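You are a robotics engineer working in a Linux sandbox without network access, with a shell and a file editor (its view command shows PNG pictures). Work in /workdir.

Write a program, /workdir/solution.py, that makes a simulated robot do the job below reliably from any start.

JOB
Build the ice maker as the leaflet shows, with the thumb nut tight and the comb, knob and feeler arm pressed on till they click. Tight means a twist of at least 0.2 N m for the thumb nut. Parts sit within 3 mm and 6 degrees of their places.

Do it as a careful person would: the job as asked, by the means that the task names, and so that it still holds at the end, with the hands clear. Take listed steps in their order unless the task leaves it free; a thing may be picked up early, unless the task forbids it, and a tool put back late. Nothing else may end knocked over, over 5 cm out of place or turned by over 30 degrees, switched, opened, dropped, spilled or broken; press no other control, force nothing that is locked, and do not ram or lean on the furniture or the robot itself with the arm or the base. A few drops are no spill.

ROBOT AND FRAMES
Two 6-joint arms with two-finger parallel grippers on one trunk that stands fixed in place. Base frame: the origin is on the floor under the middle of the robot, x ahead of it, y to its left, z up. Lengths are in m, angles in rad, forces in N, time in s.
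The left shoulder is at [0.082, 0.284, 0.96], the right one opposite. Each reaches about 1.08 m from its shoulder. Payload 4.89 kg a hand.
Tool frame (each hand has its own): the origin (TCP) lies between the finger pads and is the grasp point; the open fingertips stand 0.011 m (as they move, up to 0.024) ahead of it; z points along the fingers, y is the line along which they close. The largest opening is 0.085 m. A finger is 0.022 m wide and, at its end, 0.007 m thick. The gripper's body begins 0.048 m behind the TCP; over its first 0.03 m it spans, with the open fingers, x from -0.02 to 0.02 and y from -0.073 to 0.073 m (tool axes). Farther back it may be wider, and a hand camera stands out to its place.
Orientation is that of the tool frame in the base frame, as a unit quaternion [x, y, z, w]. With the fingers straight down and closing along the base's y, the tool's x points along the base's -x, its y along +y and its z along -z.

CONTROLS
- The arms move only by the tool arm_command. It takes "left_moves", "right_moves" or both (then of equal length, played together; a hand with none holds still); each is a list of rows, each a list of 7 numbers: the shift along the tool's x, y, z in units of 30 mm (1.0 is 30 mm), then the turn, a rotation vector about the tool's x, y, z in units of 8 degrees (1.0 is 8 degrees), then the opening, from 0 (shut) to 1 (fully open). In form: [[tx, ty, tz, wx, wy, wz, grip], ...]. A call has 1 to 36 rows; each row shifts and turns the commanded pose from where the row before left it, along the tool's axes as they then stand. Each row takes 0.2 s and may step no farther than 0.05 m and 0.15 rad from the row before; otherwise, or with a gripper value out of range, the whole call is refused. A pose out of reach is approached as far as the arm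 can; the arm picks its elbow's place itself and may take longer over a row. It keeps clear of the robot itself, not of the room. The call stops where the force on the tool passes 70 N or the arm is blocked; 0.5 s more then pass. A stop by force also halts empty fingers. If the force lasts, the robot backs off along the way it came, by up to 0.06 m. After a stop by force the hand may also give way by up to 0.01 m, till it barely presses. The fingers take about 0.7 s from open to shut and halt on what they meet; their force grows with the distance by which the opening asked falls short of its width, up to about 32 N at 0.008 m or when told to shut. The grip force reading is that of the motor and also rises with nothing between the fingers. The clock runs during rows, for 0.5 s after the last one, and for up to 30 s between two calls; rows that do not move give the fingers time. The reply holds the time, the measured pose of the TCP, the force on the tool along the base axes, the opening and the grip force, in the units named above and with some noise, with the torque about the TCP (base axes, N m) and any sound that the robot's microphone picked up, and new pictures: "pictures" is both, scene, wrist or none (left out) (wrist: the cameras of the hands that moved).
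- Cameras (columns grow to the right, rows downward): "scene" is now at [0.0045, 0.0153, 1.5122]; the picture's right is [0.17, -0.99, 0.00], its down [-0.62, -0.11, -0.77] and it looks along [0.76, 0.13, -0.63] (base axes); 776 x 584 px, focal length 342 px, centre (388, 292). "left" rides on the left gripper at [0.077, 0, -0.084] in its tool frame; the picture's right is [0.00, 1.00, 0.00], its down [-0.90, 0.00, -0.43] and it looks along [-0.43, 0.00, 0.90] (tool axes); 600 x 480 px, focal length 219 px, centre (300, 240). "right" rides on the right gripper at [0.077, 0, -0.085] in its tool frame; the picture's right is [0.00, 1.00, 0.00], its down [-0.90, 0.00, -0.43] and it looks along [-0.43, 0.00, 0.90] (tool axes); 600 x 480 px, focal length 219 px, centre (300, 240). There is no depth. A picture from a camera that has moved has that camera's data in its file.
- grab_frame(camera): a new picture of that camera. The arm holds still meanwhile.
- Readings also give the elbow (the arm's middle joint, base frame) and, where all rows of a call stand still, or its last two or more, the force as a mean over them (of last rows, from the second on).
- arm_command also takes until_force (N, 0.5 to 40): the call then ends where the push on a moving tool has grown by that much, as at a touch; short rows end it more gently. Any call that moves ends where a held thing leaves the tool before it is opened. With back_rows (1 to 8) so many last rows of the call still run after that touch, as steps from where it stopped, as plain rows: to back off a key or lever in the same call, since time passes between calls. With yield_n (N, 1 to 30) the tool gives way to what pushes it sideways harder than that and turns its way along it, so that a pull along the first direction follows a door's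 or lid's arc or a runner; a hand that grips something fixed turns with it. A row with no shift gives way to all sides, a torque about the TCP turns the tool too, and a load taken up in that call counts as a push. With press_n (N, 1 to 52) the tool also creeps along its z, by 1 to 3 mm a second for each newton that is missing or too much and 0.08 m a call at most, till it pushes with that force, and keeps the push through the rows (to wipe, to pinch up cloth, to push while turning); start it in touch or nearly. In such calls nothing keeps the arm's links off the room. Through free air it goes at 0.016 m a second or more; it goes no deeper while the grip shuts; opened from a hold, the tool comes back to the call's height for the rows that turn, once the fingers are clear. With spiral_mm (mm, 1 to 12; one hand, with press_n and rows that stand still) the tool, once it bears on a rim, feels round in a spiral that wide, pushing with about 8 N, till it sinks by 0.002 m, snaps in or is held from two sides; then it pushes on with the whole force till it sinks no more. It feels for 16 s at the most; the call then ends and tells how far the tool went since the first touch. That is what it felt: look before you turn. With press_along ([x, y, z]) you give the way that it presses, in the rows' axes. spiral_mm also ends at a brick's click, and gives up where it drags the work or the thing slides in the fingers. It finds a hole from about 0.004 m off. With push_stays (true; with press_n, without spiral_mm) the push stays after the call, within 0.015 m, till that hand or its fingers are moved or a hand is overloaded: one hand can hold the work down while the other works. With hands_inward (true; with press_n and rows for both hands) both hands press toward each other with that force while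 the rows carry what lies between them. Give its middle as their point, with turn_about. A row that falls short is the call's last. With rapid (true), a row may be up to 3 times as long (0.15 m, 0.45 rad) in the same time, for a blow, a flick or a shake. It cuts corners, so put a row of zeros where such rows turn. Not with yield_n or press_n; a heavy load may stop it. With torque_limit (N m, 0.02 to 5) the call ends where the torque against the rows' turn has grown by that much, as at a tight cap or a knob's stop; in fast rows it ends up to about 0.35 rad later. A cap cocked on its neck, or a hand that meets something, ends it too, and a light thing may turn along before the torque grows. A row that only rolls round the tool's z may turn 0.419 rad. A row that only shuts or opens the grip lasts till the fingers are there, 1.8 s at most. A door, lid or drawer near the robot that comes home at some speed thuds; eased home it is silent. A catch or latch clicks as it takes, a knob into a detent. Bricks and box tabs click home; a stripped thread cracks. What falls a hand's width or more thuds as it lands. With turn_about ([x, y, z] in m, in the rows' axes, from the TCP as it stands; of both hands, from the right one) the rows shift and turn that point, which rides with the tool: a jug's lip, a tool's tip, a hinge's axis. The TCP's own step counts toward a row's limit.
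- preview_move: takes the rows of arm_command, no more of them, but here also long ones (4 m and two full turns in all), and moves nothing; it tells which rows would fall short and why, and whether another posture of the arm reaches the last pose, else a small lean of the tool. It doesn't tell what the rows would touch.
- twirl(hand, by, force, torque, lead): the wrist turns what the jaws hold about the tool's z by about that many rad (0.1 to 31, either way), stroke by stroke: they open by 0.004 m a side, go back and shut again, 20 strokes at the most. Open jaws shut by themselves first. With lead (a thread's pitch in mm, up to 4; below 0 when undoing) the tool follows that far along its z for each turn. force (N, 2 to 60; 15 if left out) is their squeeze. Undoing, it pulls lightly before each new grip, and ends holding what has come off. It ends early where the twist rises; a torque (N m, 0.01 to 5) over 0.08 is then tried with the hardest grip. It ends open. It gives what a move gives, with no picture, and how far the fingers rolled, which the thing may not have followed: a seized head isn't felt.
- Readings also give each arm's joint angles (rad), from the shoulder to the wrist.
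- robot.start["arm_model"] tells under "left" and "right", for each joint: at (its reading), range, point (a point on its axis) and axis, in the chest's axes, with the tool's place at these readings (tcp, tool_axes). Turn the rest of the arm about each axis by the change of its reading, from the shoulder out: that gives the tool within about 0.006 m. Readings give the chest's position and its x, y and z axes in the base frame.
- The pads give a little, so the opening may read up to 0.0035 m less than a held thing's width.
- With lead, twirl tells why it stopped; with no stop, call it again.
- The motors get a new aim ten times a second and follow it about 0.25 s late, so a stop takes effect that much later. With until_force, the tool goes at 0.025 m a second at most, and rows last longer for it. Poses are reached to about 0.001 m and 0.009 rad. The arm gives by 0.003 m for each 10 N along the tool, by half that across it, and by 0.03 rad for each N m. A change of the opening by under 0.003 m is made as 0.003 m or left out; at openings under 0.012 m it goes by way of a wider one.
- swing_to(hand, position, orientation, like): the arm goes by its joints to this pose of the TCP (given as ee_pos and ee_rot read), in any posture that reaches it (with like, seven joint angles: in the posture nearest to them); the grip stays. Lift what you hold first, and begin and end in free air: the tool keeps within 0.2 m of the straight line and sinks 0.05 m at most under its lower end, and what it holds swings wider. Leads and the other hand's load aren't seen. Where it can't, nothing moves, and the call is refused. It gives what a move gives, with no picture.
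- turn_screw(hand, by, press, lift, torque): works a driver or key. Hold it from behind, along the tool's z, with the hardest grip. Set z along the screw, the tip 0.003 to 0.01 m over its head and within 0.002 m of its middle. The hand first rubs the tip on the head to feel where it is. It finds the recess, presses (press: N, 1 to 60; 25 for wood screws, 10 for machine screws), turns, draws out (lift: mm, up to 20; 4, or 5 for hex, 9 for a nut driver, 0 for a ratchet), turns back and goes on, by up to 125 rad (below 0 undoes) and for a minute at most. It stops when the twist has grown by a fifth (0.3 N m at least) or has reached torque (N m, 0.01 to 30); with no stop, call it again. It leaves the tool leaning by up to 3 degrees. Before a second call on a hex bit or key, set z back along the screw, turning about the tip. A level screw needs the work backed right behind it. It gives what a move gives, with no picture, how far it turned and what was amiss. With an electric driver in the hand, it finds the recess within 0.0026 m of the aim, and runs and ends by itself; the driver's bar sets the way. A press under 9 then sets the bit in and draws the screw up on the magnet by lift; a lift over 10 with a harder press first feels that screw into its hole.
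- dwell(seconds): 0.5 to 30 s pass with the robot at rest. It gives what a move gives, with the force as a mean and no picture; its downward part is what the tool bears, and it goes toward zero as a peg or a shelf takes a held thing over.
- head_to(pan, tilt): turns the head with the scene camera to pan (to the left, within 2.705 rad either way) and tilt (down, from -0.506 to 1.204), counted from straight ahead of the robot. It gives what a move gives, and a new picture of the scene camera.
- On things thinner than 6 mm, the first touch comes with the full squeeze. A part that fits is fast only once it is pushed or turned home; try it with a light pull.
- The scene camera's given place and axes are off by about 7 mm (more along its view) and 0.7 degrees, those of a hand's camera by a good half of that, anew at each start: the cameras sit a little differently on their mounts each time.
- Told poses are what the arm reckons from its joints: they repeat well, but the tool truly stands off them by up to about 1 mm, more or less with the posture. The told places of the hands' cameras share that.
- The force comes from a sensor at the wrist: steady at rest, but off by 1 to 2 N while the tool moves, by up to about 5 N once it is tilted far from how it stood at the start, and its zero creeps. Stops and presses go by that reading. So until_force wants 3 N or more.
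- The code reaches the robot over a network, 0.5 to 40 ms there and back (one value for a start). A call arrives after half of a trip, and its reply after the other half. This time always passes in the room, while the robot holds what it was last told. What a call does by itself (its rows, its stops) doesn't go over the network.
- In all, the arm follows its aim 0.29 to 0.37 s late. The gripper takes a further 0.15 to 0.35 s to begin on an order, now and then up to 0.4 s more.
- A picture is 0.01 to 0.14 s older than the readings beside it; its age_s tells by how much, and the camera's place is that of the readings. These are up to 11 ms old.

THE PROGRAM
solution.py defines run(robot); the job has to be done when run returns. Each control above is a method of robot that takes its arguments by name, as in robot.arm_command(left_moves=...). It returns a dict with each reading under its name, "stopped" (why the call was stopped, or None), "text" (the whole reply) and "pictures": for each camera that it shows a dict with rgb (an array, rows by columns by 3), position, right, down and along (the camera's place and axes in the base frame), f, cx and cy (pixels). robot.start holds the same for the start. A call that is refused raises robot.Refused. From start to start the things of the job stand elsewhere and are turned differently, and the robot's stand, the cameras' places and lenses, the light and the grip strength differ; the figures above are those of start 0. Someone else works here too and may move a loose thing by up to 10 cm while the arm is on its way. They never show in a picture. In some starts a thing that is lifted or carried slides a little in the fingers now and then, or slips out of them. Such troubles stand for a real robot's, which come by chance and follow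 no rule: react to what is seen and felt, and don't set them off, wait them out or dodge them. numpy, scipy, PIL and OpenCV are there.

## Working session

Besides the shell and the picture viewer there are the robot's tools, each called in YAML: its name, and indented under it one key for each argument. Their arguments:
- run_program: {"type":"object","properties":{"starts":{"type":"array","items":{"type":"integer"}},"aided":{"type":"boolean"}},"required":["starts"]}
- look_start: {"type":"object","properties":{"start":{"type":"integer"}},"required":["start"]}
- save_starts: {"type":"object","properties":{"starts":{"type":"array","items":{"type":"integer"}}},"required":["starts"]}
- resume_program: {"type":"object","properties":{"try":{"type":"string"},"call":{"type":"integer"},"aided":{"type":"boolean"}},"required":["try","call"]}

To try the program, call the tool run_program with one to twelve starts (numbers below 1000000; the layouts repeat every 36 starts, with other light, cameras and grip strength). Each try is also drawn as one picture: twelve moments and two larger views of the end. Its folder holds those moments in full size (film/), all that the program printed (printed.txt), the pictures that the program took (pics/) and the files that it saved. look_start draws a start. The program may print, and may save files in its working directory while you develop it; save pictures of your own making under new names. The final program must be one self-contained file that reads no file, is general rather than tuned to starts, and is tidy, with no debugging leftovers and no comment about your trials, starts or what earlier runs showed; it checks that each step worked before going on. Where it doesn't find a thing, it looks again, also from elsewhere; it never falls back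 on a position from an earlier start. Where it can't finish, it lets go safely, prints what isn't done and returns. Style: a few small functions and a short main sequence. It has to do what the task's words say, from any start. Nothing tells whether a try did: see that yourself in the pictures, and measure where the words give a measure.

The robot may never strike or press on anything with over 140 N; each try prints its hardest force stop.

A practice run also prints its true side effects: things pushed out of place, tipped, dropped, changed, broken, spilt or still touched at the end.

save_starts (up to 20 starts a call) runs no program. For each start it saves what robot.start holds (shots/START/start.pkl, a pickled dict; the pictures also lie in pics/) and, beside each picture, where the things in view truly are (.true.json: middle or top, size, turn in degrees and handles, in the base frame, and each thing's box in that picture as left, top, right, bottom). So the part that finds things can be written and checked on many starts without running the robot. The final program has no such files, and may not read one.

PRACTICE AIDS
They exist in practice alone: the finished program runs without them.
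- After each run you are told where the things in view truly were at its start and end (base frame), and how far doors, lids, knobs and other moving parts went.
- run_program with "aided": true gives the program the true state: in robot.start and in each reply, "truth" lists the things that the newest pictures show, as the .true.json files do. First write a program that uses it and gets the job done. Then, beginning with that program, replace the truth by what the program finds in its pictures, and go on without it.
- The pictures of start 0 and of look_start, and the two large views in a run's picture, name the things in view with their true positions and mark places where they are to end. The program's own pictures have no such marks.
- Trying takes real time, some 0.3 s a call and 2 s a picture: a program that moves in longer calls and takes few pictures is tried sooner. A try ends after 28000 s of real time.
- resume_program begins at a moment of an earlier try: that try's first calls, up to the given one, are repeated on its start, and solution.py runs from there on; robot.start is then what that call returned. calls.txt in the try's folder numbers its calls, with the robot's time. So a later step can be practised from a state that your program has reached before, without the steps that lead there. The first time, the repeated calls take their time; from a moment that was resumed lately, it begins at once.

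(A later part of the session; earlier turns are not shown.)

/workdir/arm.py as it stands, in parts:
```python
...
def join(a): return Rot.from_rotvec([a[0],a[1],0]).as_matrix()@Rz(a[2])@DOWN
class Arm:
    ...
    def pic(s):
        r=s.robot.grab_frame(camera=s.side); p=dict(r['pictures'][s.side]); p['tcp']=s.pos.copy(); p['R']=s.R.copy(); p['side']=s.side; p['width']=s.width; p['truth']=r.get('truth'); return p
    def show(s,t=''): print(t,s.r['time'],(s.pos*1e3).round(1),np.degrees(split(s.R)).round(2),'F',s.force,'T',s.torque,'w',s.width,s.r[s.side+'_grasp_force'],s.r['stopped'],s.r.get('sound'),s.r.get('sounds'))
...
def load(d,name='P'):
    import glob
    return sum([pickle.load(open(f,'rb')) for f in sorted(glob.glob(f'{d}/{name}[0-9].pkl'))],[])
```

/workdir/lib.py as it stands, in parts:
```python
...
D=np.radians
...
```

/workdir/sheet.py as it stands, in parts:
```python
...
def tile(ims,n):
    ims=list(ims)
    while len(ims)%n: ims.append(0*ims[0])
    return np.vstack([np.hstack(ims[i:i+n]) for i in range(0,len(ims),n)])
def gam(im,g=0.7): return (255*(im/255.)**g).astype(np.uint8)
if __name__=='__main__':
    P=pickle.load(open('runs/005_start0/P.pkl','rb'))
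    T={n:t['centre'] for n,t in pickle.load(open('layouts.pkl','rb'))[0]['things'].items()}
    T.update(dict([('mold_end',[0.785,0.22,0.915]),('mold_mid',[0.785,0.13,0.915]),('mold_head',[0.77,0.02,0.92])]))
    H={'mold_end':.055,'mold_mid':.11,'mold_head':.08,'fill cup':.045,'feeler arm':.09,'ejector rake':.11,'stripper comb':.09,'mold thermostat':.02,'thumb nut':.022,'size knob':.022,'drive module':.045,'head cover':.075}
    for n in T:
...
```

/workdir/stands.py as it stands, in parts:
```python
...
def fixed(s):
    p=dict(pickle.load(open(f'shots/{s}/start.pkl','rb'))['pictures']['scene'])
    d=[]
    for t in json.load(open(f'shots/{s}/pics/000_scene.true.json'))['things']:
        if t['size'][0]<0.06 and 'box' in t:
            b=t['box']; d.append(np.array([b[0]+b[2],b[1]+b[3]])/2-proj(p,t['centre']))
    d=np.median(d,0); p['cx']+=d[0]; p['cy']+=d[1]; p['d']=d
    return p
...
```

```bash
cd /workdir; cat > vis.py <<'EOF'
import cv2
import numpy as np
from scipy.spatial.transform import Rotation

MM = 0.001

def pose(shift=(0, 0, 0), turn=(0, 0, 0)):
    T = np.eye(4)
    T[:3, :3] = Rotation.from_rotvec(turn).as_matrix()
    T[:3, 3] = shift
    return T
def flat(x,y,z,yaw): return pose((x,y,z),(0,0,yaw))
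inv=np.linalg.inv
def carry(T, X): return np.asarray(X) @ T[:3, :3].T + T[:3, 3]
def unit(v): return v / (np.linalg.norm(v, axis=-1, keepdims=True) + 1e-12)
def twist(T): return np.r_[T[:3, 3], Rotation.from_matrix(T[:3, :3]).as_rotvec()]
def yaw_of(T): return np.arctan2(T[1,0],T[0,0])

def oblong(x0,x1,y0,y1,z): return np.array([(x0,y0,z),(x1,y0,z),(x1,y1,z),(x0,y1,z)],float)
def circle(x,y,r,z,n=32):
    a=np.arange(n)*2*np.pi/n
    return np.c_[x+r*np.cos(a),y+r*np.sin(a),np.full(n,z)]
def box(x0,x1,y0,y1,z0,z1): return oblong(x0,x1,y0,y1,z0),oblong(x0,x1,y0,y1,z1)
def disc(x,y,r,z0,z1): return circle(x,y,r,z0),circle(x,y,r,z1)
def slab(x0,x1,outline): return tuple(np.array([(x,y,z) for y,z in outline],float) for x in (x0,x1))

class Shape:
    def __init__(self, solids, marks=(), gap=2.0, sample=True):
        planes, edges, self.first = [], [], []
        for low, high in solids:
            low, high = low*MM, high*MM
            low2, high2 = np.roll(low,-1,0), np.roll(high,-1,0)
            cap = unit(np.cross(low[1]-low[0], low[2]-low[1]))
            normals = np.vstack([unit(np.cross(low2-low, high-low)), cap, cap])
            on = np.vstack([low, low[0], high[0]])
            normals *= np.sign(((on - (low+high).mean(0)/2)*normals).sum(1))[:,None]
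            self.first.append(len(planes))
            planes += list(np.c_[normals,(normals*on).sum(1)])
            side = normals[:-2]
            for a,b,other in ((low,low2,normals[-2]),(high,high2,normals[-1]),(low,high,np.roll(side,1,0))):
                edges.append(np.stack([a,b,side,other+0*side],1))
        for m in marks:
            up=0*m+(0,0,1)
            edges.append(np.stack([m*MM,np.roll(m,-1,0)*MM,up,up],1))
        self.planes=np.array(planes); self.edges=edges=np.vstack(edges)
        self.corners=np.vstack([np.vstack(s) for s in solids])*MM
        if not sample: return
        count=np.maximum(1,np.round(np.linalg.norm(edges[:,1]-edges[:,0],axis=1)/(gap*MM))).astype(int)
        idx=np.repeat(np.arange(len(edges)),count); t=np.concatenate([(np.arange(n)+.5)/n for n in count])
        a,b,n1,n2=edges[idx].transpose(1,0,2)
        X=a+(b-a)*t[:,None]; e=0.4*MM
        corner=self.inside(X+e*(n1+n2))
        keep=(self.inside(X+e*(n1-n2))==corner)&(self.inside(X+e*(n2-n1))==corner)|(np.abs((n1*n2).sum(1))>0.85)
        self.idx,self.t=idx[keep],t[keep]
        self.X,self.along,self.n1,self.n2=X[keep],unit(b-a)[keep],n1[keep],n2[keep]
        cos=(self.n1*self.n2).sum(1)
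        self.smooth=(cos>0.85)&(cos<0.9999)
    def inside(self,X):
        return (np.maximum.reduceat(X@self.planes[:,:3].T-self.planes[:,3],self.first,1)<0).any(1)
    def hides(self,X,eye):
        over=X@self.planes[:,:3].T-self.planes[:,3]+0.15*MM
        rate=(eye-X)@self.planes[:,:3].T+1e-12
        t=-over/rate
        enter=np.maximum.reduceat(np.where(rate<0,t,0),self.first,1)
        leave=np.minimum.reduceat(np.where(rate>0,t,1),self.first,1)
        return (enter<leave).any(1)
    def seen(self,eye):
        ray=eye-self.X
        f1,f2=(ray*self.n1).sum(1)>0,(ray*self.n2).sum(1)>0
        k=np.flatnonzero(np.where(self.smooth,f1!=f2,f1|f2))
        return k[~self.hides(self.X[k],eye)]

A=np.radians(25.5)
MOUNT=pose((0.07685,-0.00014,-0.0846),(0,-A,0))@pose(turn=(0,0,np.pi/2))

class View:
    def __init__(self,pic,tcp,mount,width=0.085):
        self.rgb=pic['rgb'].astype(np.float32); self.f=pic['f']; self.centre=np.array([pic['cx'],pic['cy']])-0.5
        told=np.stack([pic['right'],pic['down'],pic['along']],1)
        self.tool=pose(tcp,Rotation.from_matrix(told@MOUNT[:3,:3].T).as_rotvec())
        self.mount=mount; self.width=width
    @property
    def cam(self): return self.tool@self.mount
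    def pixel(self,Xc): return self.centre+self.f*Xc[...,:2]/np.maximum(Xc[...,2:],0.01)
    def sample(self,uv,img=None):
        uv=uv.astype(np.float32)
        return cv2.remap(self.rgb if img is None else img,uv[...,0],uv[...,1],cv2.INTER_CUBIC,borderMode=cv2.BORDER_REPLICATE)

def hand_shape(width):
    h=width/2/MM; tip=11+13*np.sqrt(max(0,1-(width/0.085)**2))
    s=[box(-22,22,-80,80,-110,-46)]
    for g in (1,-1):
        s.append(slab(-12,12,[(g*(h-1),tip+1),(g*(h+9),tip+1),(g*(h+18),tip-38),(g*(h-1),tip-38)]))
        s.append(slab(-21,21,[(g*(h+3),tip-38),(g*(h+42),tip-42),(g*70,-50),(g*(5+h/2),-50)]))
    return Shape(s,sample=False)

def edge_points(view,shape,T,others=(),hand=True):
    """indices, pixels and pixel normals of the visible samples"""
    C=inv(view.cam)@T; eye=inv(C)[:3,3]
    k=shape.seen(eye)
    for s,S in list(others)+([(hand_shape(view.width),view.tool)] if hand else []):
        M=inv(S)@T
        k=k[~s.hides(carry(M,shape.X[k]),carry(M,eye))]
    Xc=carry(C,shape.X[k]); uv=view.pixel(Xc)
    t=view.pixel(Xc+1e-4*shape.along[k]@C[:3,:3].T)-uv
    ok=(Xc[:,2]>0.02)&(np.abs(uv-view.centre)<view.centre-3).all(1)&(np.linalg.norm(t,axis=1)*Xc[:,2]/view.f>0.25e-4)
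    return k[ok],uv[ok],unit(t[ok])@[[0,1],[-1,0]]

def find_edges(view,uv,n,reach):
    s=np.arange(-2*reach-2,2*reach+2.5)/2
    t=n@[[0,1],[-1,0]]
    line=uv[:,None]+s[None,:,None]*n[:,None]
    prof=sum(view.sample(line+d*t[:,None]) for d in (-1,0,1))/3
    g=np.linalg.norm(prof[:,2:]-prof[:,:-2],axis=2)/np.sqrt(3)
    a,b,c=g[:,:-2],g[:,1:-1],g[:,2:]
    s=s[2:-2]
    val=np.where((b>a)&(b>=c),np.sqrt(b)*np.exp(-(s/reach)**2),0)
    j=val.argmax(1); i=np.arange(len(uv)); a,b,c=a[i,j],b[i,j],c[i,j]
    off=s[j]+0.25*np.clip((a-c)/(a-2*b+c-1e-6),-1,1)
    return off,np.where(val[i,j]>0,b,0)
EOF
cat > fitdims.py <<'EOF'
from vis import *
from arm import load,D
from sheet import tile,gam
import pickle,sys
np.set_printoptions(suppress=True,linewidth=200,precision=2)
class Pm(dict):
    def __call__(s,k,v): return s.setdefault(k,v)
def mold(p):
    xo,xi,yo,H,sw,sz,ch=p('xo',85.),p('xi',79.),p('yo',38.),p('H',45.5),p('sw',4.4),p('sz',33.),p('ch',1.8)
    S=[]
    for x0,x1 in ((-xo,-xi),(xi,xo)):
        S+=[box(x0,x1,-yo,yo,0,sz)]+[slab(x0,x1,[(g*yo,sz),(g*yo,H),(g*(sw+ch),H),(g*sw,H-ch),(g*sw,sz)]) for g in (1,-1)]
    S+=[box(-xi,xi,-yo,p('fw',-34.),0,p('fh',35.4)),box(-xi,xi,p('bw',33.),yo,0,H)]
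    sx,sl,sy,sh=p('sx',-102.),p('sl',15.3),p('sy',19.3),p('sh',35.3)
    S+=[box(sx-sl,sx+sl,-sy,sy,0,sh)]
    ph=p('ph',24.5)
    S+=[box(p('px0',86.),p('px1',146.5),-p('py',55.),p('py',55.),0,ph),box(p('bx0',85.5),p('bx1',107.),p('by0',-77.7),p('by1',-56.),0,p('bh',24.5))]
    fx,fy,fl,fw,fh=p('fx',118.7),p('fy',4.3),p('fl',20.4),p('fwid',22.7),p('frh',30.6)
    S+=[box(fx-fl,fx+fl,fy-fw,fy+fw,ph,fh),disc(p('rx',116.),p('ry',-36.),p('rr',11.3),ph,p('rh',30.7))]
    tx,ty,th=p('tx',116.3),p('ty',37.8),p('th',62.5)
    S+=[disc(tx,ty,p('tr',4.),ph,th),disc(tx,ty,p('tr2',2.6),th,p('th2',82.))]
    gx,gy,g=p('gx',96.),p('gy',-66.8),p('g',3.)
    S+=[box(gx-g,gx+g,gy-g,gy+g,ph,p('gh',36.5))]
    for c in (-1,1): S+=[box(c*p('tabx',55.)-p('tabw',8.),c*p('tabx',55.)+p('tabw',8.),yo,p('taby',41.),p('tabz',35.),p('tabh',65.))]
    si=p('si',3.); fi=p('fi',2.)
    M=[oblong(sx-sl+si,sx+sl-si,-sy+si,sy-si,sh),oblong(fx-fl+fi,fx+fl-fi,fy-fw+fi,fy+fw-fi,fh),circle(p('rx',0),p('ry',0),p('ri',8.5),p('rh',0))]
    return S,M
def cup(p):
    a,b,H,z=p('a',15.),p('b',19.),p('H',46.),p('z',15.5); w=p('w',2.2); sy=p('sy',8.); sx=p('sx',29.); s0=p('s0',27.); s1=p('s1',37.); sw=p('sw',2.)
    S=[box(-a,a,-b,b,z,H),box(-p('fa',11.),p('fa',0),-p('fb',15.),p('fb',0),0,z),box(a,sx,-sy,sy,s0,s0+sw),box(a,sx,-sy,-sy+sw,s0+sw,s1),box(a,sx,sy-sw,sy,s0+sw,s1)]
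    return S,[oblong(-a+w,a-w,-b+w,b-w,H)]
def rake(p):
    L,w,h,e=p('L',78.),p('w',6.),p('h',8.),p('e',3.6); eh=p('eh',7.5)
    S=[box(-L,L,-w,w,0,h),box(p('x0',-85.),-L,-e,e,p('ez',0.5),eh),box(L,p('x1',85.5),-e,e,p('ez',0),eh),box(p('x1',0),p('x2',98.),-p('be',3.),p('be',0),p('bz',0.5),p('bh',6.5))]
    t=p('t',2.); H=p('H',31.)
    for i in range(8):
        x=(i-3.5)*p('pitch',20.); S.append(slab(x-t,x+t,[(-p('w0',5.),h),(p('w0',0),h),(p('w1',5.),p('z1',20.)),(p('w2',2.),H),(-p('w2',0),H),(-p('w1',0),p('z1',0))]))
    return S,[]
def comb(p):
    L,w,H,g,gz=p('L',75.),p('w',6.),p('H',17.),p('g',2.6),p('gz',8.)
    S=[box(-L,L,-w,w,gz,H),box(-L,L,-w,-g,0,gz),box(-L,L,g,w,0,gz)]
    for i in range(7):
        x=(i-3)*p('pitch',20.); S.append(box(x-p('t',4.5),x+p('t',0),w,p('y1',24.),p('z0',14.),p('z1',16.5)))
    return S,[]
def feeler(p):
    a=p('a',8.)
    return [box(-a,a,-a,a,0,p('H',18.)),box(p('x1',-103.),-a,-p('w',3.5),p('w',0),p('z0',1.),p('z1',11.)),box(p('x0',-139.),p('x1',0),-p('pw',7.5),p('pw',0),p('pz',0.5),p('ph',12.))],[]
def module(p):
    a,b,H=p('a',18.),p('b',20.),p('H',36.); sx,sy=p('sx',0.),p('sy',-12.); fy=p('fy',-4.); fw=p('fw',8.); fi=p('fi',4.); f0,f1,f2=p('f0',8.),p('f1',17.),p('f2',24.); fx=p('fx',-27.)
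    S=[box(-a,a,-b,b,0,H),disc(sx,sy,p('cr',4.),H,p('ch',39.5)),disc(sx,sy,p('sr',3.),p('ch',0),p('sh',51.)),box(fx,-a,fy-fw,fy+fw,f1,f2),box(fx,-a,fy-fw,fy-fi,f0,f1),box(fx,-a,fy+fi,fy+fw,f0,f1)]
    return S,[oblong(-p('lx',15.),p('lx',0),p('l0',4.),p('l1',13.),H)]
def cover(p):
    a,b,H=p('a',27.),p('b',52.),p('H',40.)
    return [box(-a,a,-b,b,0,H)],[circle(p('x1',0.),p('y1',37.8),p('r1',3.3),H),circle(p('x2',3.),p('y2',-8.),p('r2',4.3),H)]
def nut(p): return [disc(0,0,p('r',12.2),p('z',6.),p('H',17.)),disc(0,0,p('r2',6.),0,p('z',0))],[circle(0,0,p('hole',2.8),p('H',0))]
def knob(p): return [disc(0,0,p('r',11.),0,p('H',15.))],[]
def thermo(p):
    H=p('H',16.); x=p('x',3.6); t=0.4; w=p('w',3.)
    return [disc(0,0,p('r',8.),p('z',2.),H),disc(0,0,p('r2',7.6),0,p('z',0))]+[box(c*x-t,c*x+t,-w,w,H,p('H2',23.5)) for c in (1,-1)],[]
CAL={'left':([2.96,-3.6,0.03],[-0.079,-0.12,0.17]),'right':([-0.5,1.58,-2.64],[0.136,0.505,-0.34])}
def overlay(v,shape,T,half=None,size=500,others=(),hand=True):
    k,uv,n=edge_points(v,shape,T,others,hand)
    if len(k)==0: return np.zeros((size,size,3),np.uint8)
    c=(uv.min(0)+uv.max(0))/2; h=half or np.ptp(uv,axis=0).max()/2+8; s=size/2/h
    im=gam(cv2.warpAffine(v.rgb.astype(np.uint8)[...,::-1],np.array([[s,0,size/2-s*c[0]],[0,s,size/2-s*c[1]]]),(size,size),flags=cv2.INTER_CUBIC))
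    off,g=find_edges(v,uv,n,1.5)
    for q,o,gg in zip((uv-c)*s+size/2,off,g): cv2.circle(im,tuple((q*16).round().astype(int).tolist()),16,(0,255,0) if abs(o)<.6 and gg>3 else (0,0,255),-1,cv2.LINE_AA,4)
    return im[::-1,::-1].copy()
def solve(items,mounts,freecam,reaches=(5,4,3,3,2,2,1.5,1.5,1.5,1.5)):
    """items: list of dict(fn,p,T(4 vec x y z yaw),views). z offset shared per side"""
    for it,reach in enumerate(reaches):
        keys=[]
        for o in items:
            keys+=[(o['q'],k,0.01,30) for k in ('x','y','yaw')]+[(o['p'],k,0.01,0.02 if it<2 else 1.5) for k in o['p'] if k not in o.get('fix',())]
        for side in freecam: keys+=[(mounts[side],k,0.01,3) for k in range(7)]
        keys=list({(id(k[0]),k[1]):k for k in keys}.values())
        def place(o):
            q=o['q']; return flat(q['x']*MM,q['y']*MM,.885+mounts[o['side']][6]*MM,D(q['yaw']))
        def setm(o):
            m=mounts[o['side']]; M=MOUNT@pose([m[i]*MM for i in range(3)],[D(m[i]) for i in (3,4,5)])
            for v in o['views']: v.mount=M
        obs=[]
        for o in items:
            setm(o); sh=Shape(*o['fn'](o['p']),gap=1.5); o['shape']=sh; o['T']=place(o); L=[]
            for v in o['views']:
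                k,uv,n=edge_points(v,sh,o['T'])
                if len(k)==0: continue
                off,g=find_edges(v,uv,n,reach)
                L.append((v,sh.idx[k],sh.t[k],uv+off[:,None]*n,n,np.sqrt(g**2/(g**2+64)/(1+(off/(reach/4))**2))))
            obs.append(L)
        def res1(o,L):
            setm(o); E=Shape(*o['fn'](o['p']),sample=False).edges; T=place(o)
            return np.concatenate([((v.pixel(carry(inv(v.cam)@T,E[i,0]+(E[i,1]-E[i,0])*t[:,None]))-uv)*n).sum(1)*w for v,i,t,uv,n,w in L])
        r0=[res1(o,L) for o,L in zip(items,obs)]; J=[]
        for d,k,e,_ in keys:
            d[k]+=e; J.append(np.concatenate([(res1(o,L)-r)/e if (d is o['p'] or d is o['q'] or d is mounts[o['side']]) else 0*r for o,L,r in zip(items,obs,r0)])); d[k]-=e
        J=np.array(J).T; r=np.concatenate(r0); H=J.T@J+np.diag([1/s**2 for *_,s in keys])
        dx=-np.linalg.solve(H,J.T@r)
        for (d,k,_,_),x in zip(keys,dx): d[k]+=float(x)
    print('rms',r.std())
if __name__=='__main__':
    P=load('data'); TH=pickle.load(open('layouts.pkl','rb'))[0]['things']
    mounts={s:dict(enumerate(t+r+[0.])) for s,(t,r) in CAL.items()}
    items=[]
    for name,fn,o in [('mold',mold,(-13.3,10.6)),('fill cup',cup,(-7,0)),('ejector rake',rake,(-6.5,0)),('stripper comb',comb,(0,-9)),('feeler arm',feeler,(66,0)),('mold thermostat',thermo,(0,0)),('drive module',module,(4.5,0)),('head cover',cover,(0,0)),('thumb nut',nut,(0,0)),('size knob',knob,(0,0))]:
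        t=TH.get(name,dict(centre=[.774,.1205],yaw=-90)); c=carry(flat(*np.array(t['centre'][:2])*1e3,0,D(t['yaw'])),[*o,0])
        Q=[p for p in P if p['name']==name or name=='mold' and p['name'].startswith('mold_')]
        pm=Pm(); fn(pm)
        items.append(dict(name=name,fn=fn,p=pm,q=dict(x=c[0],y=c[1],yaw=t['yaw']),side=Q[0]['side'],views=[View(p,p['tcp'],MOUNT) for p in Q],c0=c))
    items[7]['fix']=['H']
    solve(items,mounts,['left','right'])
    print({s:np.array(list(m.values())) for s,m in mounts.items()})
    for o in items:
        print(o['name'],{k:round(v,1) for k,v in o['q'].items()},o['c0'][:2],' '.join('%s=%.1f'%kv for kv in o['p'].items()))
        cv2.imwrite('v/f_%s.jpg'%o['fn'].__name__,tile([overlay(v,o['shape'],o['T'],size=900 if o['name']=='mold' else 500) for v in (o['views'][::8] if o['name']=='mold' else o['views'][1:7])],2 if o['name']=='mold' else 3))
    pickle.dump(({o['fn'].__name__:(dict(o['p']),o['q']) for o in items},mounts),open('dims.pkl','wb'))
EOF
time python3 fitdims.py
```

```text
rms 0.2035418972977887
{'left': array([ 2.9 , -4.  ,  0.15, -0.15, -0.06,  0.12,  0.32]), 'right': array([ 0.04,  1.85, -2.12,  0.21,  0.35, -0.26,  0.79])}
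mold {'x': np.float64(785.0), 'y': np.float64(134.6), 'yaw': -90.1} [784.6 133.8] xo=85.1 xi=78.9 yo=37.9 H=44.8 sw=4.4 sz=32.9 ch=1.9 fw=-33.7 fh=34.4 bw=33.0 sx=-102.0 sl=15.5 sy=19.4 sh=35.0 ph=24.2 px0=85.3 px1=146.6 py=55.7 bx0=85.2 bx1=106.6 by0=-77.7 by1=-55.8 bh=23.9 fx=119.1 fy=4.0 fl=20.2 fwid=22.3 frh=29.8 rx=116.0 ry=-36.0 rr=11.2 rh=29.8 tx=116.2 ty=38.0 th=62.8 tr=4.8 tr2=2.1 th2=81.6 gx=96.0 gy=-67.0 g=3.0 gh=36.0 tabx=55.0 tabw=8.6 taby=40.6 tabz=28.9 tabh=64.5 si=2.6 fi=1.8 ri=8.3
fill cup {'x': np.float64(637.7), 'y': np.float64(31.2), 'yaw': 102.1} [637.46  32.15] a=15.0 b=19.0 H=45.2 z=16.5 w=2.2 sy=8.0 sx=29.1 s0=28.3 s1=38.2 sw=1.5 fa=10.9 fb=14.7
ejector rake {'x': np.float64(722.0), 'y': np.float64(374.8), 'yaw': 158.4} [722.03 375.57] L=78.4 w=6.0 h=8.3 e=4.0 eh=7.2 x0=-85.1 ez=0.4 x1=85.1 x2=97.9 be=4.0 bz=0.1 bh=6.1 t=2.1 H=30.2 pitch=19.7 w0=5.9 w1=6.0 z1=19.0 w2=2.1
stripper comb {'x': np.float64(711.2), 'y': np.float64(558.2), 'yaw': -128.8} [711.01 558.66] L=74.8 w=5.9 H=15.7 g=2.8 gz=7.4 pitch=19.7 t=4.9 y1=23.8 z0=13.7 z1=15.9
feeler arm {'x': np.float64(660.4), 'y': np.float64(104.1), 'yaw': -91.7} [660.7  105.04] a=7.9 H=16.8 x1=-105.5 w=2.8 z0=-0.7 z1=11.7 x0=-139.2 pw=7.6 pz=-0.1 ph=11.3
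mold thermostat {'x': np.float64(840.6), 'y': np.float64(333.0), 'yaw': 43.5} [841. 334.] H=13.7 x=3.9 w=3.0 r=7.8 z=2.0 r2=7.6 H2=22.7
drive module {'x': np.float64(857.9), 'y': np.float64(-93.7), 'yaw': 20.4} [857.2  -92.39] a=17.8 b=19.7 H=35.4 sx=-0.1 sy=-12.0 fy=-4.0 fw=8.4 fi=4.5 f0=7.9 f1=16.5 f2=23.1 fx=-26.8 cr=4.1 ch=39.8 sr=3.0 sh=49.8 lx=15.1 l0=3.7 l1=12.1
head cover {'x': np.float64(781.8), 'y': np.float64(-269.9), 'yaw': -65.9} [ 782. -269.] a=26.8 b=51.7 H=40.0 x1=-0.1 y1=37.7 r1=3.6 x2=3.0 y2=-8.1 r2=4.8
thumb nut {'x': np.float64(659.3), 'y': np.float64(-107.0), 'yaw': 61.0} [ 659. -107.] r=12.4 z=6.2 H=16.4 r2=4.9 hole=3.2
size knob {'x': np.float64(760.3), 'y': np.float64(-59.7), 'yaw': -12.9} [760. -59.] r=11.2 H=13.2
real	0m19.605s
user	0m23.976s
sys	0m1.971s
```

View /workdir/v/f_mold.jpg

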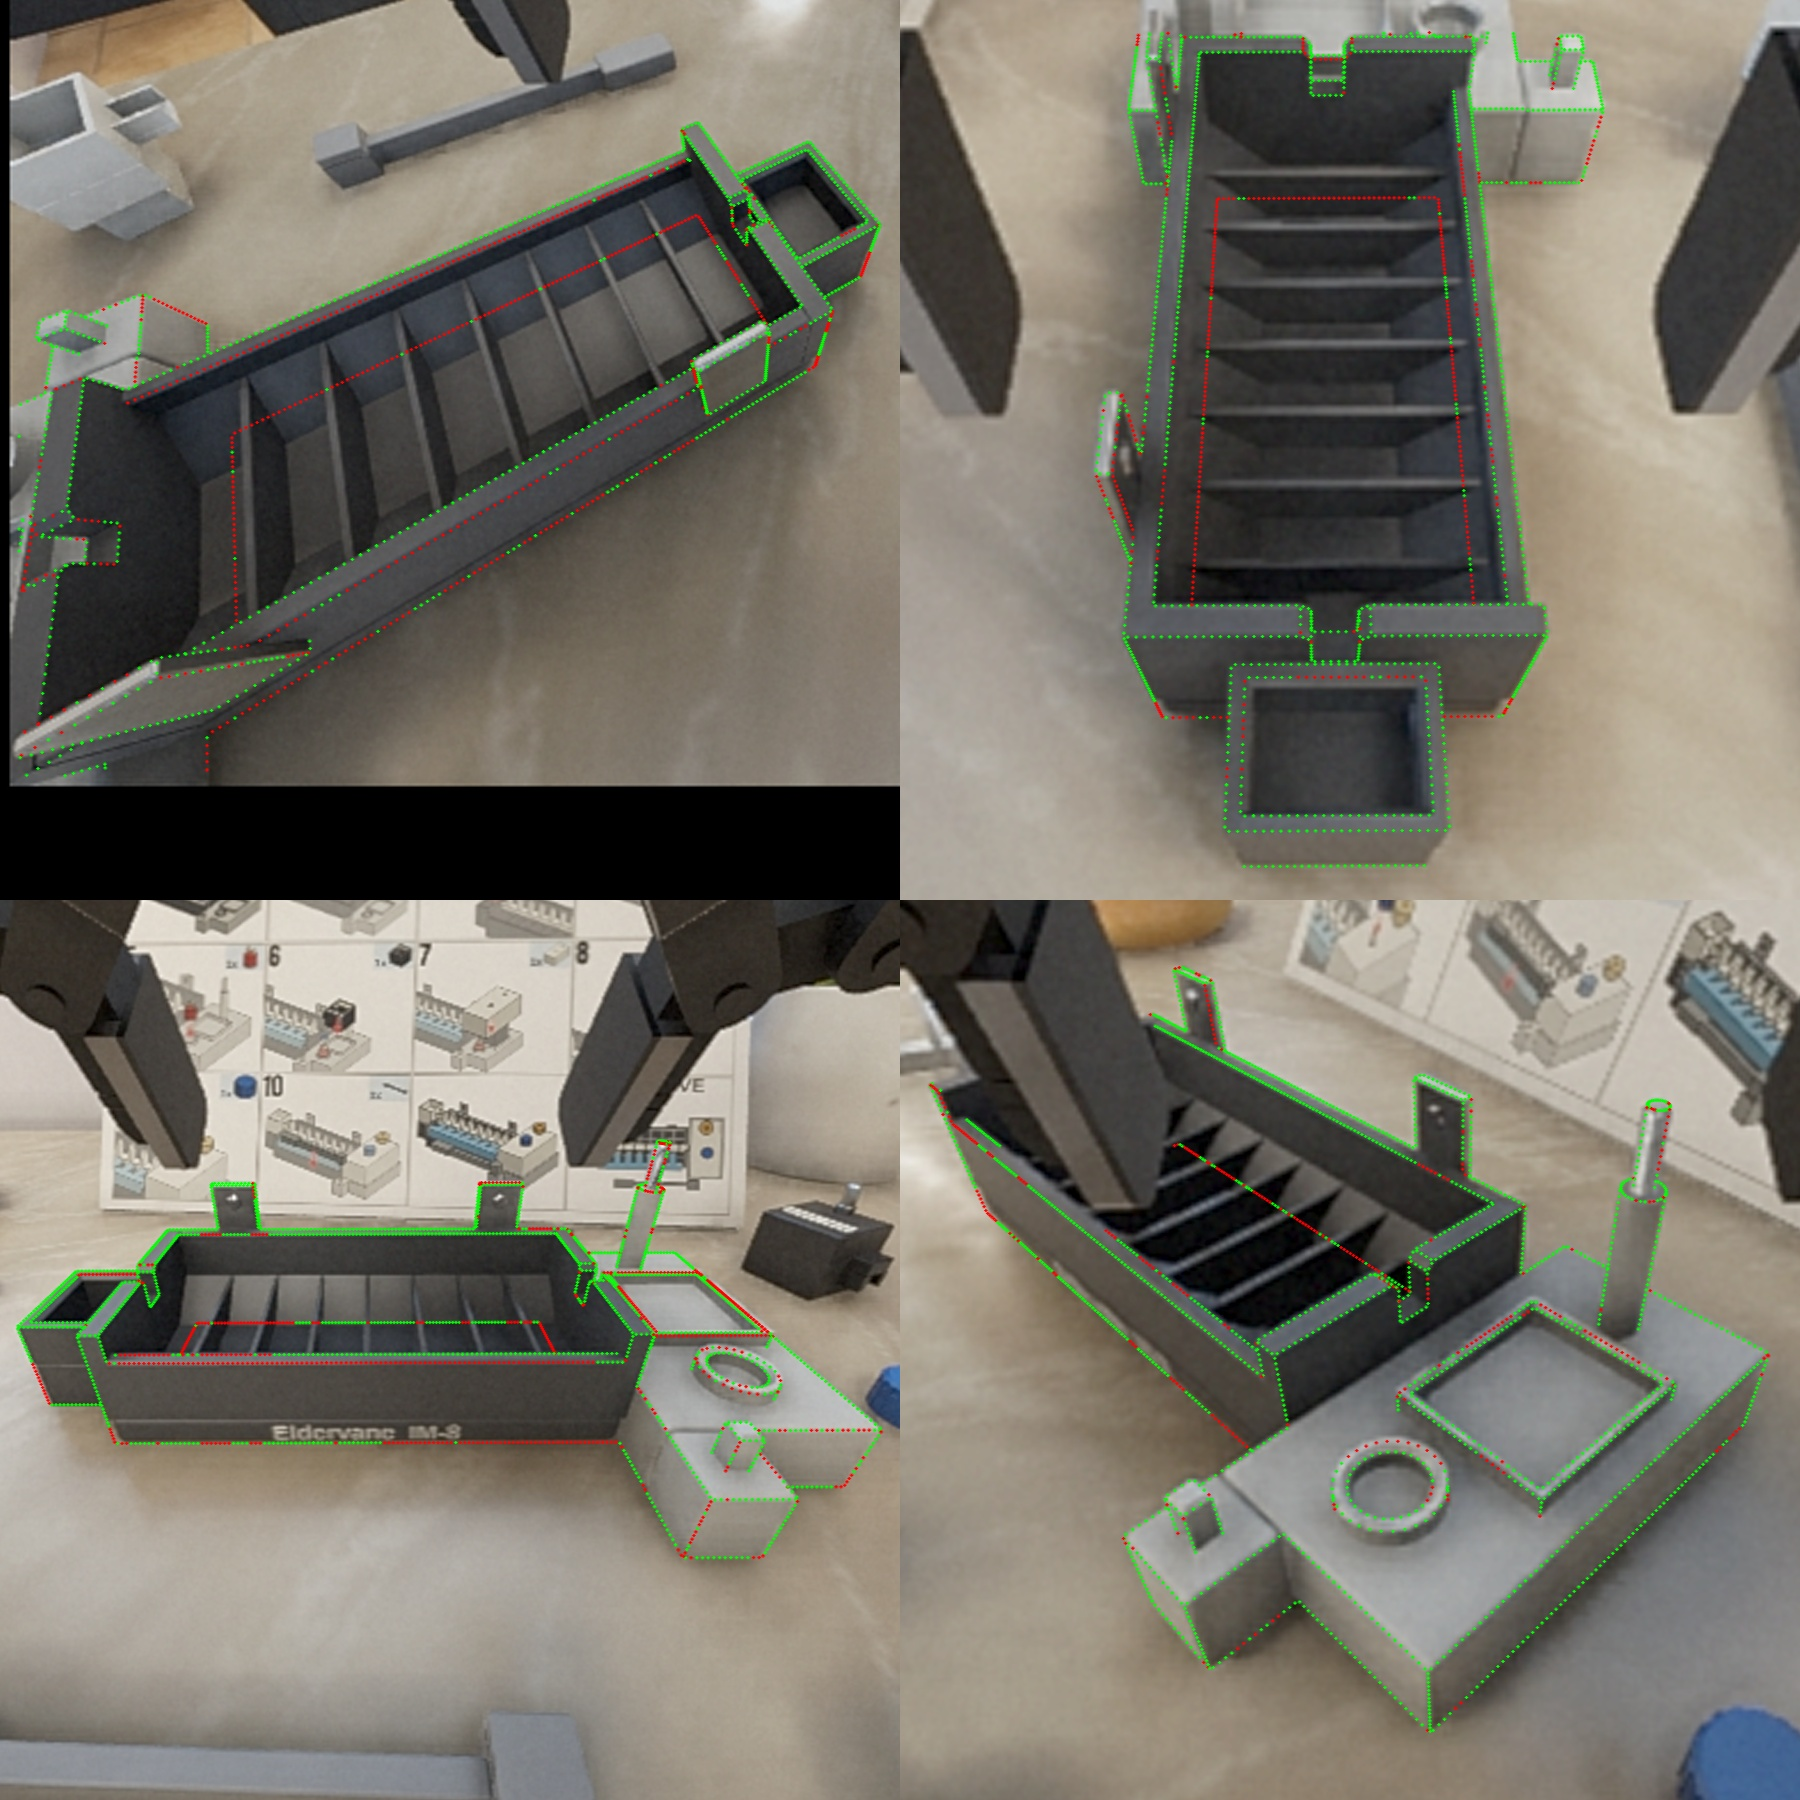

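```bash
cd /workdir; python3 -c "
import cv2,numpy as np
ims=[cv2.imread(f'v/f_{n}.jpg') for n in ['cup','rake','module','thermo']]
cv2.imwrite('v/a.jpg',np.vstack([ims[0][:500],ims[1][:500],ims[2][:500],ims[3][:500]]))"
```

```text
(no output)
```

View /workdir/v/a.jpg

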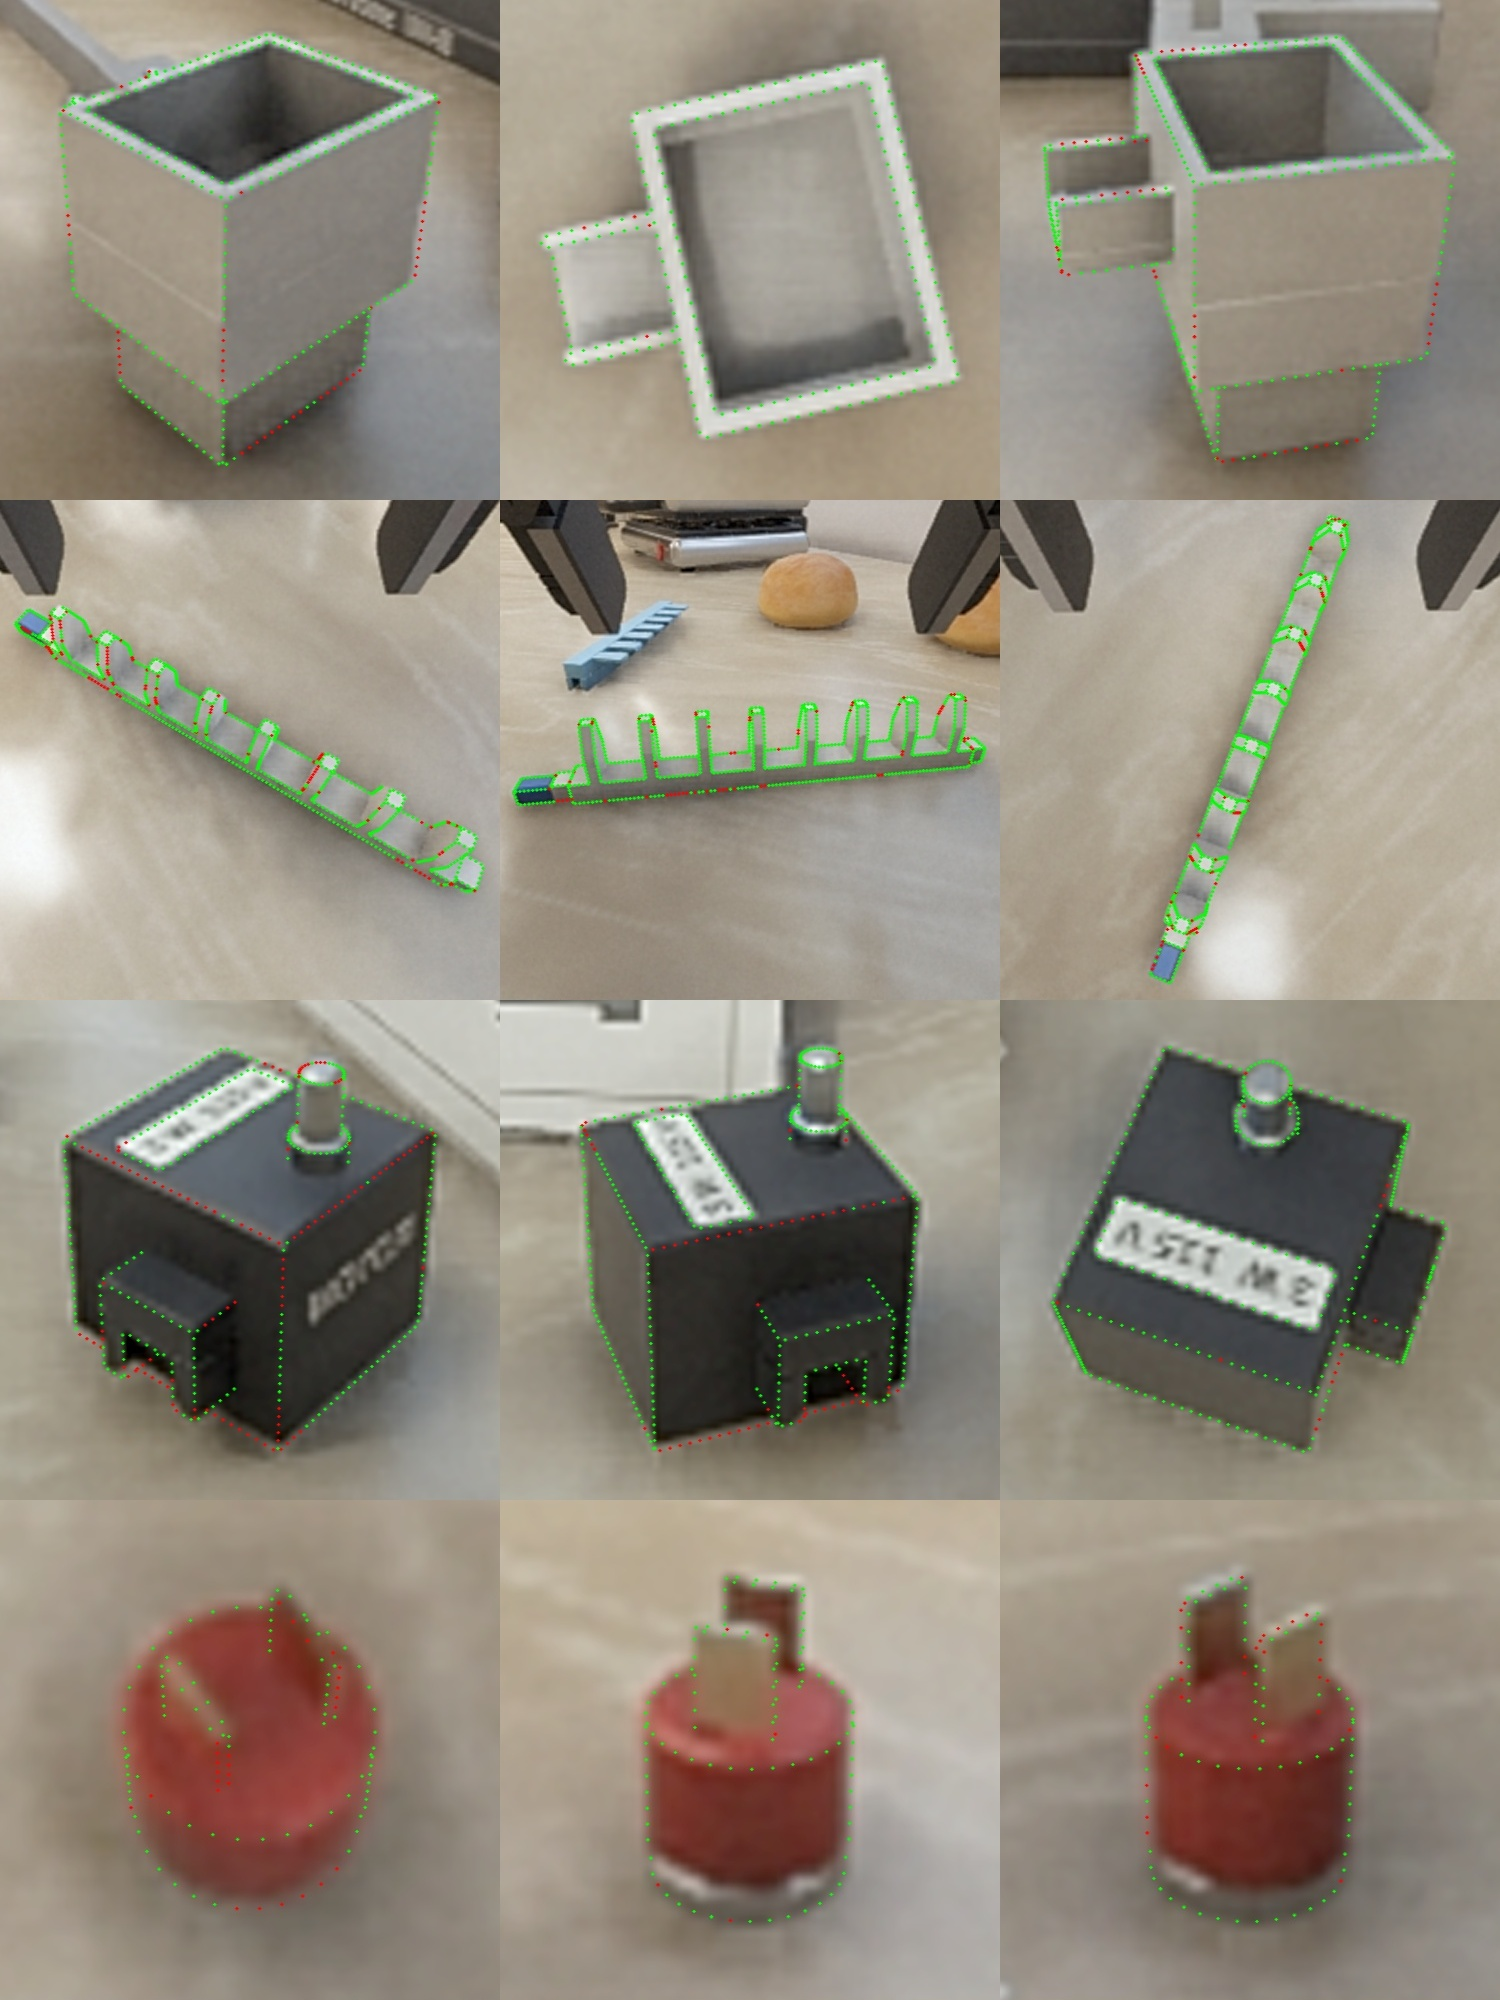

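```bash
cd /workdir; cat > fitgrip.py <<'EOF'
from vis import *
from arm import load,D
from sheet import tile,gam
import pickle,sys,glob
np.set_printoptions(suppress=True,linewidth=200,precision=2)
def M(m): return MOUNT@pose(np.array(m[:3])*MM,D(m[3:6]))
def points(L,n=14):
    t=((np.arange(n)+.5)/n)[None,:,None]
    X=(L[:,None,0]*(1-t)+L[:,None,1]*t).reshape(-1,3)*MM; d=np.repeat(unit(L[:,1]-L[:,0]),n,0)
    return np.vstack([X,X*[1,-1,1]]),np.vstack([d,-d*[1,-1,1]])
def projn(v,X,d,mount):
    C=inv(mount); uv=v.pixel(carry(C,X)); t=unit(v.pixel(carry(C,X+1e-4*d))-uv); return uv,t@[[0,-1],[1,0]]
def coarse(v,X,d):
    g=cv2.GaussianBlur(np.log(v.rgb.mean(2)+20),(0,0),2.0); gx,gy=cv2.Sobel(g,-1,1,0),cv2.Sobel(g,-1,0,1)
    nrm=np.hypot(gx,gy)+0.4; gx/=nrm; gy/=nrm
    uv,n=projn(v,X,d,MOUNT); Xc=carry(inv(MOUNT),X)
    s=np.arange(-10,10.1,1.)*MM; G=np.stack(np.meshgrid(s,s,s),-1).reshape(-1,3)
    uv=v.pixel(Xc[None]-G[:,None]); sc=(v.sample(uv,gx)*n[:,0]+v.sample(uv,gy)*n[:,1]).mean(1)
    return np.r_[G[sc.argmax()]/MM,0,0,0],sc.max()
def signed(v,uv,n,reach):
    off,g=find_edges(v,uv,n,reach); q=uv+off[:,None]*n
    a,b=v.sample((q+1.5*n)[None])[0].mean(1),v.sample((q-1.5*n)[None])[0].mean(1)
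    inside=(np.abs(uv-v.centre)<v.centre-3).all(1)
    return off,g*(a>b+15)*inside
if __name__=='__main__':
    P=load('data'); dims,mounts=pickle.load(open('dims.pkl','rb'))
    anchors={'left':np.array([2.93,-3.9,0.1,-0.12,-0.09,0.14]),'right':np.array([-0.2,1.72,-2.35,0.17,0.42,-0.3])}
    v0=View(P[57],P[57]['tcp'],M(anchors['left']))
    def back(u,v,x):
        d=v0.mount[:3,:3]@np.r_[(np.array([(u+.5)/3-.5,(v+.5)/3-.5+180])-v0.centre)/v0.f,1]; o=v0.mount[:3,3]; return (o+d*(x*MM-o[0])/d[0])/MM
    # walking so that the bright side is on a fixed hand
    segs=[((1186,584,-11),(1122,415,-11)),((1117,380,-11),(1129,322,11)),((1134,317,11),(1169,317,11)),((1174,321,11),(1192,346,11)),
          ((1392,546,13),(1450,562,13)),((1610,610,13.5),(1760,785,13.5)),((1472,882,-13.5),(1414,752,-13.5)),((1368,735,19.5),(1345,880,19.5)),((965,698,-17),(1030,698,-17))]
    L=np.array([[back(*a),back(*b)] for a,b in segs]); print(L.reshape(-1,6))
    V=[]
    for s in range(36):
        d=pickle.load(open(f'shots/{s}/start.pkl','rb'))
        for side in ['left','right']:
            if s==0:
                Q=[p for p in P if p['side']==side]; p=dict(Q[0]); p['rgb']=np.percentile(np.stack([q['rgb'] for q in Q[-20:]]),60,axis=0)
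            else: p=d['pictures'][side]
            V.append(View(p,[0,0,0],MOUNT))
    X,dd=points(L); ms=[]
    for v in V:
        m,sc=coarse(v,X,dd); ms.append(m); print(m[:3],round(float(sc),2),end=' ')
    ms=np.array(ms); ms[0]=anchors['left']; ms[1]=anchors['right']; L0=L.copy()
    for it,reach in enumerate([6,5,4,3,3,2,2,2,1.5,1.5,1.5]):
        nL=L.size; N=nL+6*len(V); H=np.zeros((N,N)); b=np.zeros(N); rms=[]
        for i,v in enumerate(V):
            uv,n=projn(v,*points(L),M(ms[i])); off,g=signed(v,uv,n,reach); tgt=uv+off[:,None]*n; w=np.sqrt(g**2/(g**2+200)/(1+(off/(reach/4))**2))/0.5
            def res(L,m): return ((v.pixel(carry(inv(M(m)),points(L)[0]))-tgt)*n).sum(1)*w
            r=res(L,ms[i]); J=[(res(L+1e-3*e.reshape(L.shape),ms[i])-r)/1e-3 for e in np.eye(nL)]+[(res(L,ms[i]+1e-3*e)-r)/1e-3 for e in np.eye(6)]
            J=np.array(J).T; k=np.r_[:nL,nL+6*i:nL+6*i+6]; H[np.ix_(k,k)]+=J.T@J; b[k]+=J.T@r
            k=k[nL:]; sg=np.array([3,3,3,.3,.3,.3]) if i>1 else np.array([.1,.1,.1,.03,.03,.03])*(1+2*i); mu=0 if i>1 else anchors[['left','right'][i]]
            H[k,k]+=1/sg**2; b[k]+=(ms[i]-mu)/sg**2; rms.append(np.median(abs(off[g>0])))
        sg=np.full(L.shape,10.); sg[:4,:,0]=0.1
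        H[range(nL),range(nL)]+=1/sg.ravel()**2+(1 if it>1 else 1e4); b[:nL]+=(L-L0).ravel()/sg.ravel()**2
        dx=-np.linalg.solve(H,b); L+=dx[:nL].reshape(L.shape); ms+=dx[nL:].reshape(-1,6)
        print(reach,np.mean(rms),np.max(rms))
    print(L.reshape(-1,6)); print(ms[:6],ms.mean(0),ms.std(0),abs(ms).max(0))
    pickle.dump((L,ms),open('grip.pkl','wb'))
    ims=[]
    for i in [0,1,5,8]:
        im=cv2.resize(gam(V[i].rgb[240:,:,::-1].astype(np.uint8)),None,fx=1.6,fy=1.6); uv,n=projn(V[i],*points(L),M(ms[i])); off,g=signed(V[i],uv,n,1.5)
        for q,o,gg in zip((uv-[0,240]+.5)*1.6-.5,off,g): cv2.circle(im,tuple((q*16).round().astype(int).tolist()),16,(0,255,0) if abs(o)<.3 and gg>3 else (0,0,255),-1,cv2.LINE_AA,4)
        ims.append(im)
    cv2.imwrite('v/a.jpg',tile(ims,2))
EOF
time python3 fitgrip.py
```

```text
[[-11.    42.81 -24.2  -11.    43.41   7.24]
 [-11.    45.2   16.32  11.    41.1    6.18]
 [ 11.    42.37   7.53  11.    48.3    7.51]
 [ 11.    48.74   6.42  11.    49.21   0.06]
 [ 13.    56.44 -35.44  13.    61.39 -37.27]
 [ 13.5   73.04 -42.6   13.5   71.69 -56.32]
 [-13.5   60.97 -53.42 -13.5   62.74 -42.53]
 [ 19.5   38.86 -55.62  19.5   32.17 -63.66]
 [-17.    10.98 -35.24 -17.    19.39 -35.25]]
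[ 3. -4.  0.] 0.75 [ 1.  1. -3.] 0.69 [-1. -1. -7.] 0.67 [-2. -2.  4.] 0.68 [ 1.  1. -2.] 0.66 [-1.  0. -3.] 0.63 [-6.  3.  2.] 0.62 [-2. -1.  0.] 0.56 [ 4. -2. -2.] 0.7 [-2.  2. -3.] 0.62 [ 0.  4. -2.] 0.65 [2. 1. 4.] 0.69 [2. 1. 0.] 0.68 [ -4.   0. -10.] 0.66 [ 3. -2.  1.] 0.67 [ 1. -4. -7.] 0.67 [-2. -2. -2.] 0.75 [-3.  0. -1.] 0.68 [-4. -2. -2.] 0.71 [ 1. -2. -8.] 0.62 [-1. -3.  6.] 0.68 [2. 0. 2.] 0.68 [ 0. -1. -6.] 0.63 [-3.  2. -4.] 0.62 [-2.  1.  0.] 0.64 [ 1. -1.  4.] 0.7 [-1.  0. -3.] 0.68 [3. 0. 0.] 0.66 [ 0. -6.  3.] 0.56 [-2.  4. -6.] 0.57 [ 0.  4. -3.] 0.42 [ 2.  1. -7.] 0.65 [-2. -3.  5.] 0.72 [-2.  0.  2.] 0.66 [ 5. -3.  5.] 0.61 [-5. -1. -4.] 0.66 [-1. -1. -6.] 0.64 [ 0. -1. -1.] 0.64 [ 0. -2.  2.] 0.71 [-4. -2.  4.] 0.69 [ 2. -3.  1.] 0.75 [ 4.  0. -3.] 0.64 [-3. -2. -6.] 0.69 [ 4. -1. -5.] 0.59 [-5.  2.  4.] 0.66 [-1.  4. -3.] 0.63 [ 1. -3. -7.] 0.67 [ 1.  1. -4.] 0.62 [-3. -2.  5.] 0.72 [-1. -1.  1.] 0.69 [ 0.  3. -3.] 0.66 [-1. -2.  2.] 0.71 [ 0.  0. -6.] 0.66 [ 4. -2.  1.] 0.73 [ 1.  0. -7.] 0.64 [-2.  1. -7.] 0.6 [-1. -4.  3.] 0.73 [ 2.  0. 10.] 0.3 [ -4.   4. -10.] 0.61 [ 1. -3. -3.] 0.71 [-1. -1.  0.] 0.73 [ -4.   1. -10.] 0.65 [ 0. -1.  8.] 0.62 [ 4.  2. -6.] 0.59 [-1.  3. 10.] 0.52 [ 2.  1. -3.] 0.61 [ 2.  3. -6.] 0.6 [-3. -2.  7.] 0.62 [ 4.  1. -4.] 0.61 [0. 1. 2.] 0.7 [3. 3. 2.] 0.64 [ 3. -2.  7.] 0.58 6 1.0357109968816651 2.743395036872954
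5 0.43207400522857875 1.1601111496006902
4 0.27844778081891275 0.8026027033097591
3 0.16533890657354844 0.4269027414903707
3 0.13206077445453424 0.34406163696932546
2 0.12640067717839037 0.2856714579813179
2 0.11874751669464041 0.26315035213015475
2 0.11362756372923151 0.2569826640345888
1.5 0.10969348206912514 0.2525553349273604
1.5 0.10619111581410315 0.24000295645241168
1.5 0.10509345640845319 0.2326732594433717
[[-10.97  42.74 -24.2  -10.98  42.78   7.25]
 [-11.    42.92  11.41  11.    42.56  10.81]
 [ 10.95  42.52   7.68  10.96  48.42   7.81]
 [ 11.03  49.05   6.42  11.03  49.1    0.03]
 [  8.1   58.18 -30.8    7.47  63.23 -32.29]
 [ 12.1   73.6  -42.62  12.42  71.54 -56.27]
 [-11.91  60.44 -53.34 -11.96  61.9  -42.4 ]
 [ 17.71  39.07 -55.8   17.65  32.29 -63.76]
 [ 10.69   8.12 -48.58  10.27  23.12 -48.35]]
[[ 2.93 -3.89  0.2  -0.11 -0.08  0.14]
 [-0.14  1.78 -2.74  0.17  0.42 -0.24]
 [-1.2  -0.33 -6.9   0.15  0.24  0.42]
 [-2.15 -1.51  4.21 -0.03  0.01  0.2 ]
 [ 1.47  1.76 -2.04  0.45 -0.31  0.07]
 [-1.22 -0.05 -2.34  0.15  0.09 -0.23]] [-0.14  0.02 -0.58 -0.01 -0.02 -0.01] [2.54 2.33 5.   0.24 0.26 0.26] [ 6.18  6.02 14.59  0.57  0.54  0.6 ]
real	0m19.099s
user	0m18.555s
sys	0m2.497s
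```

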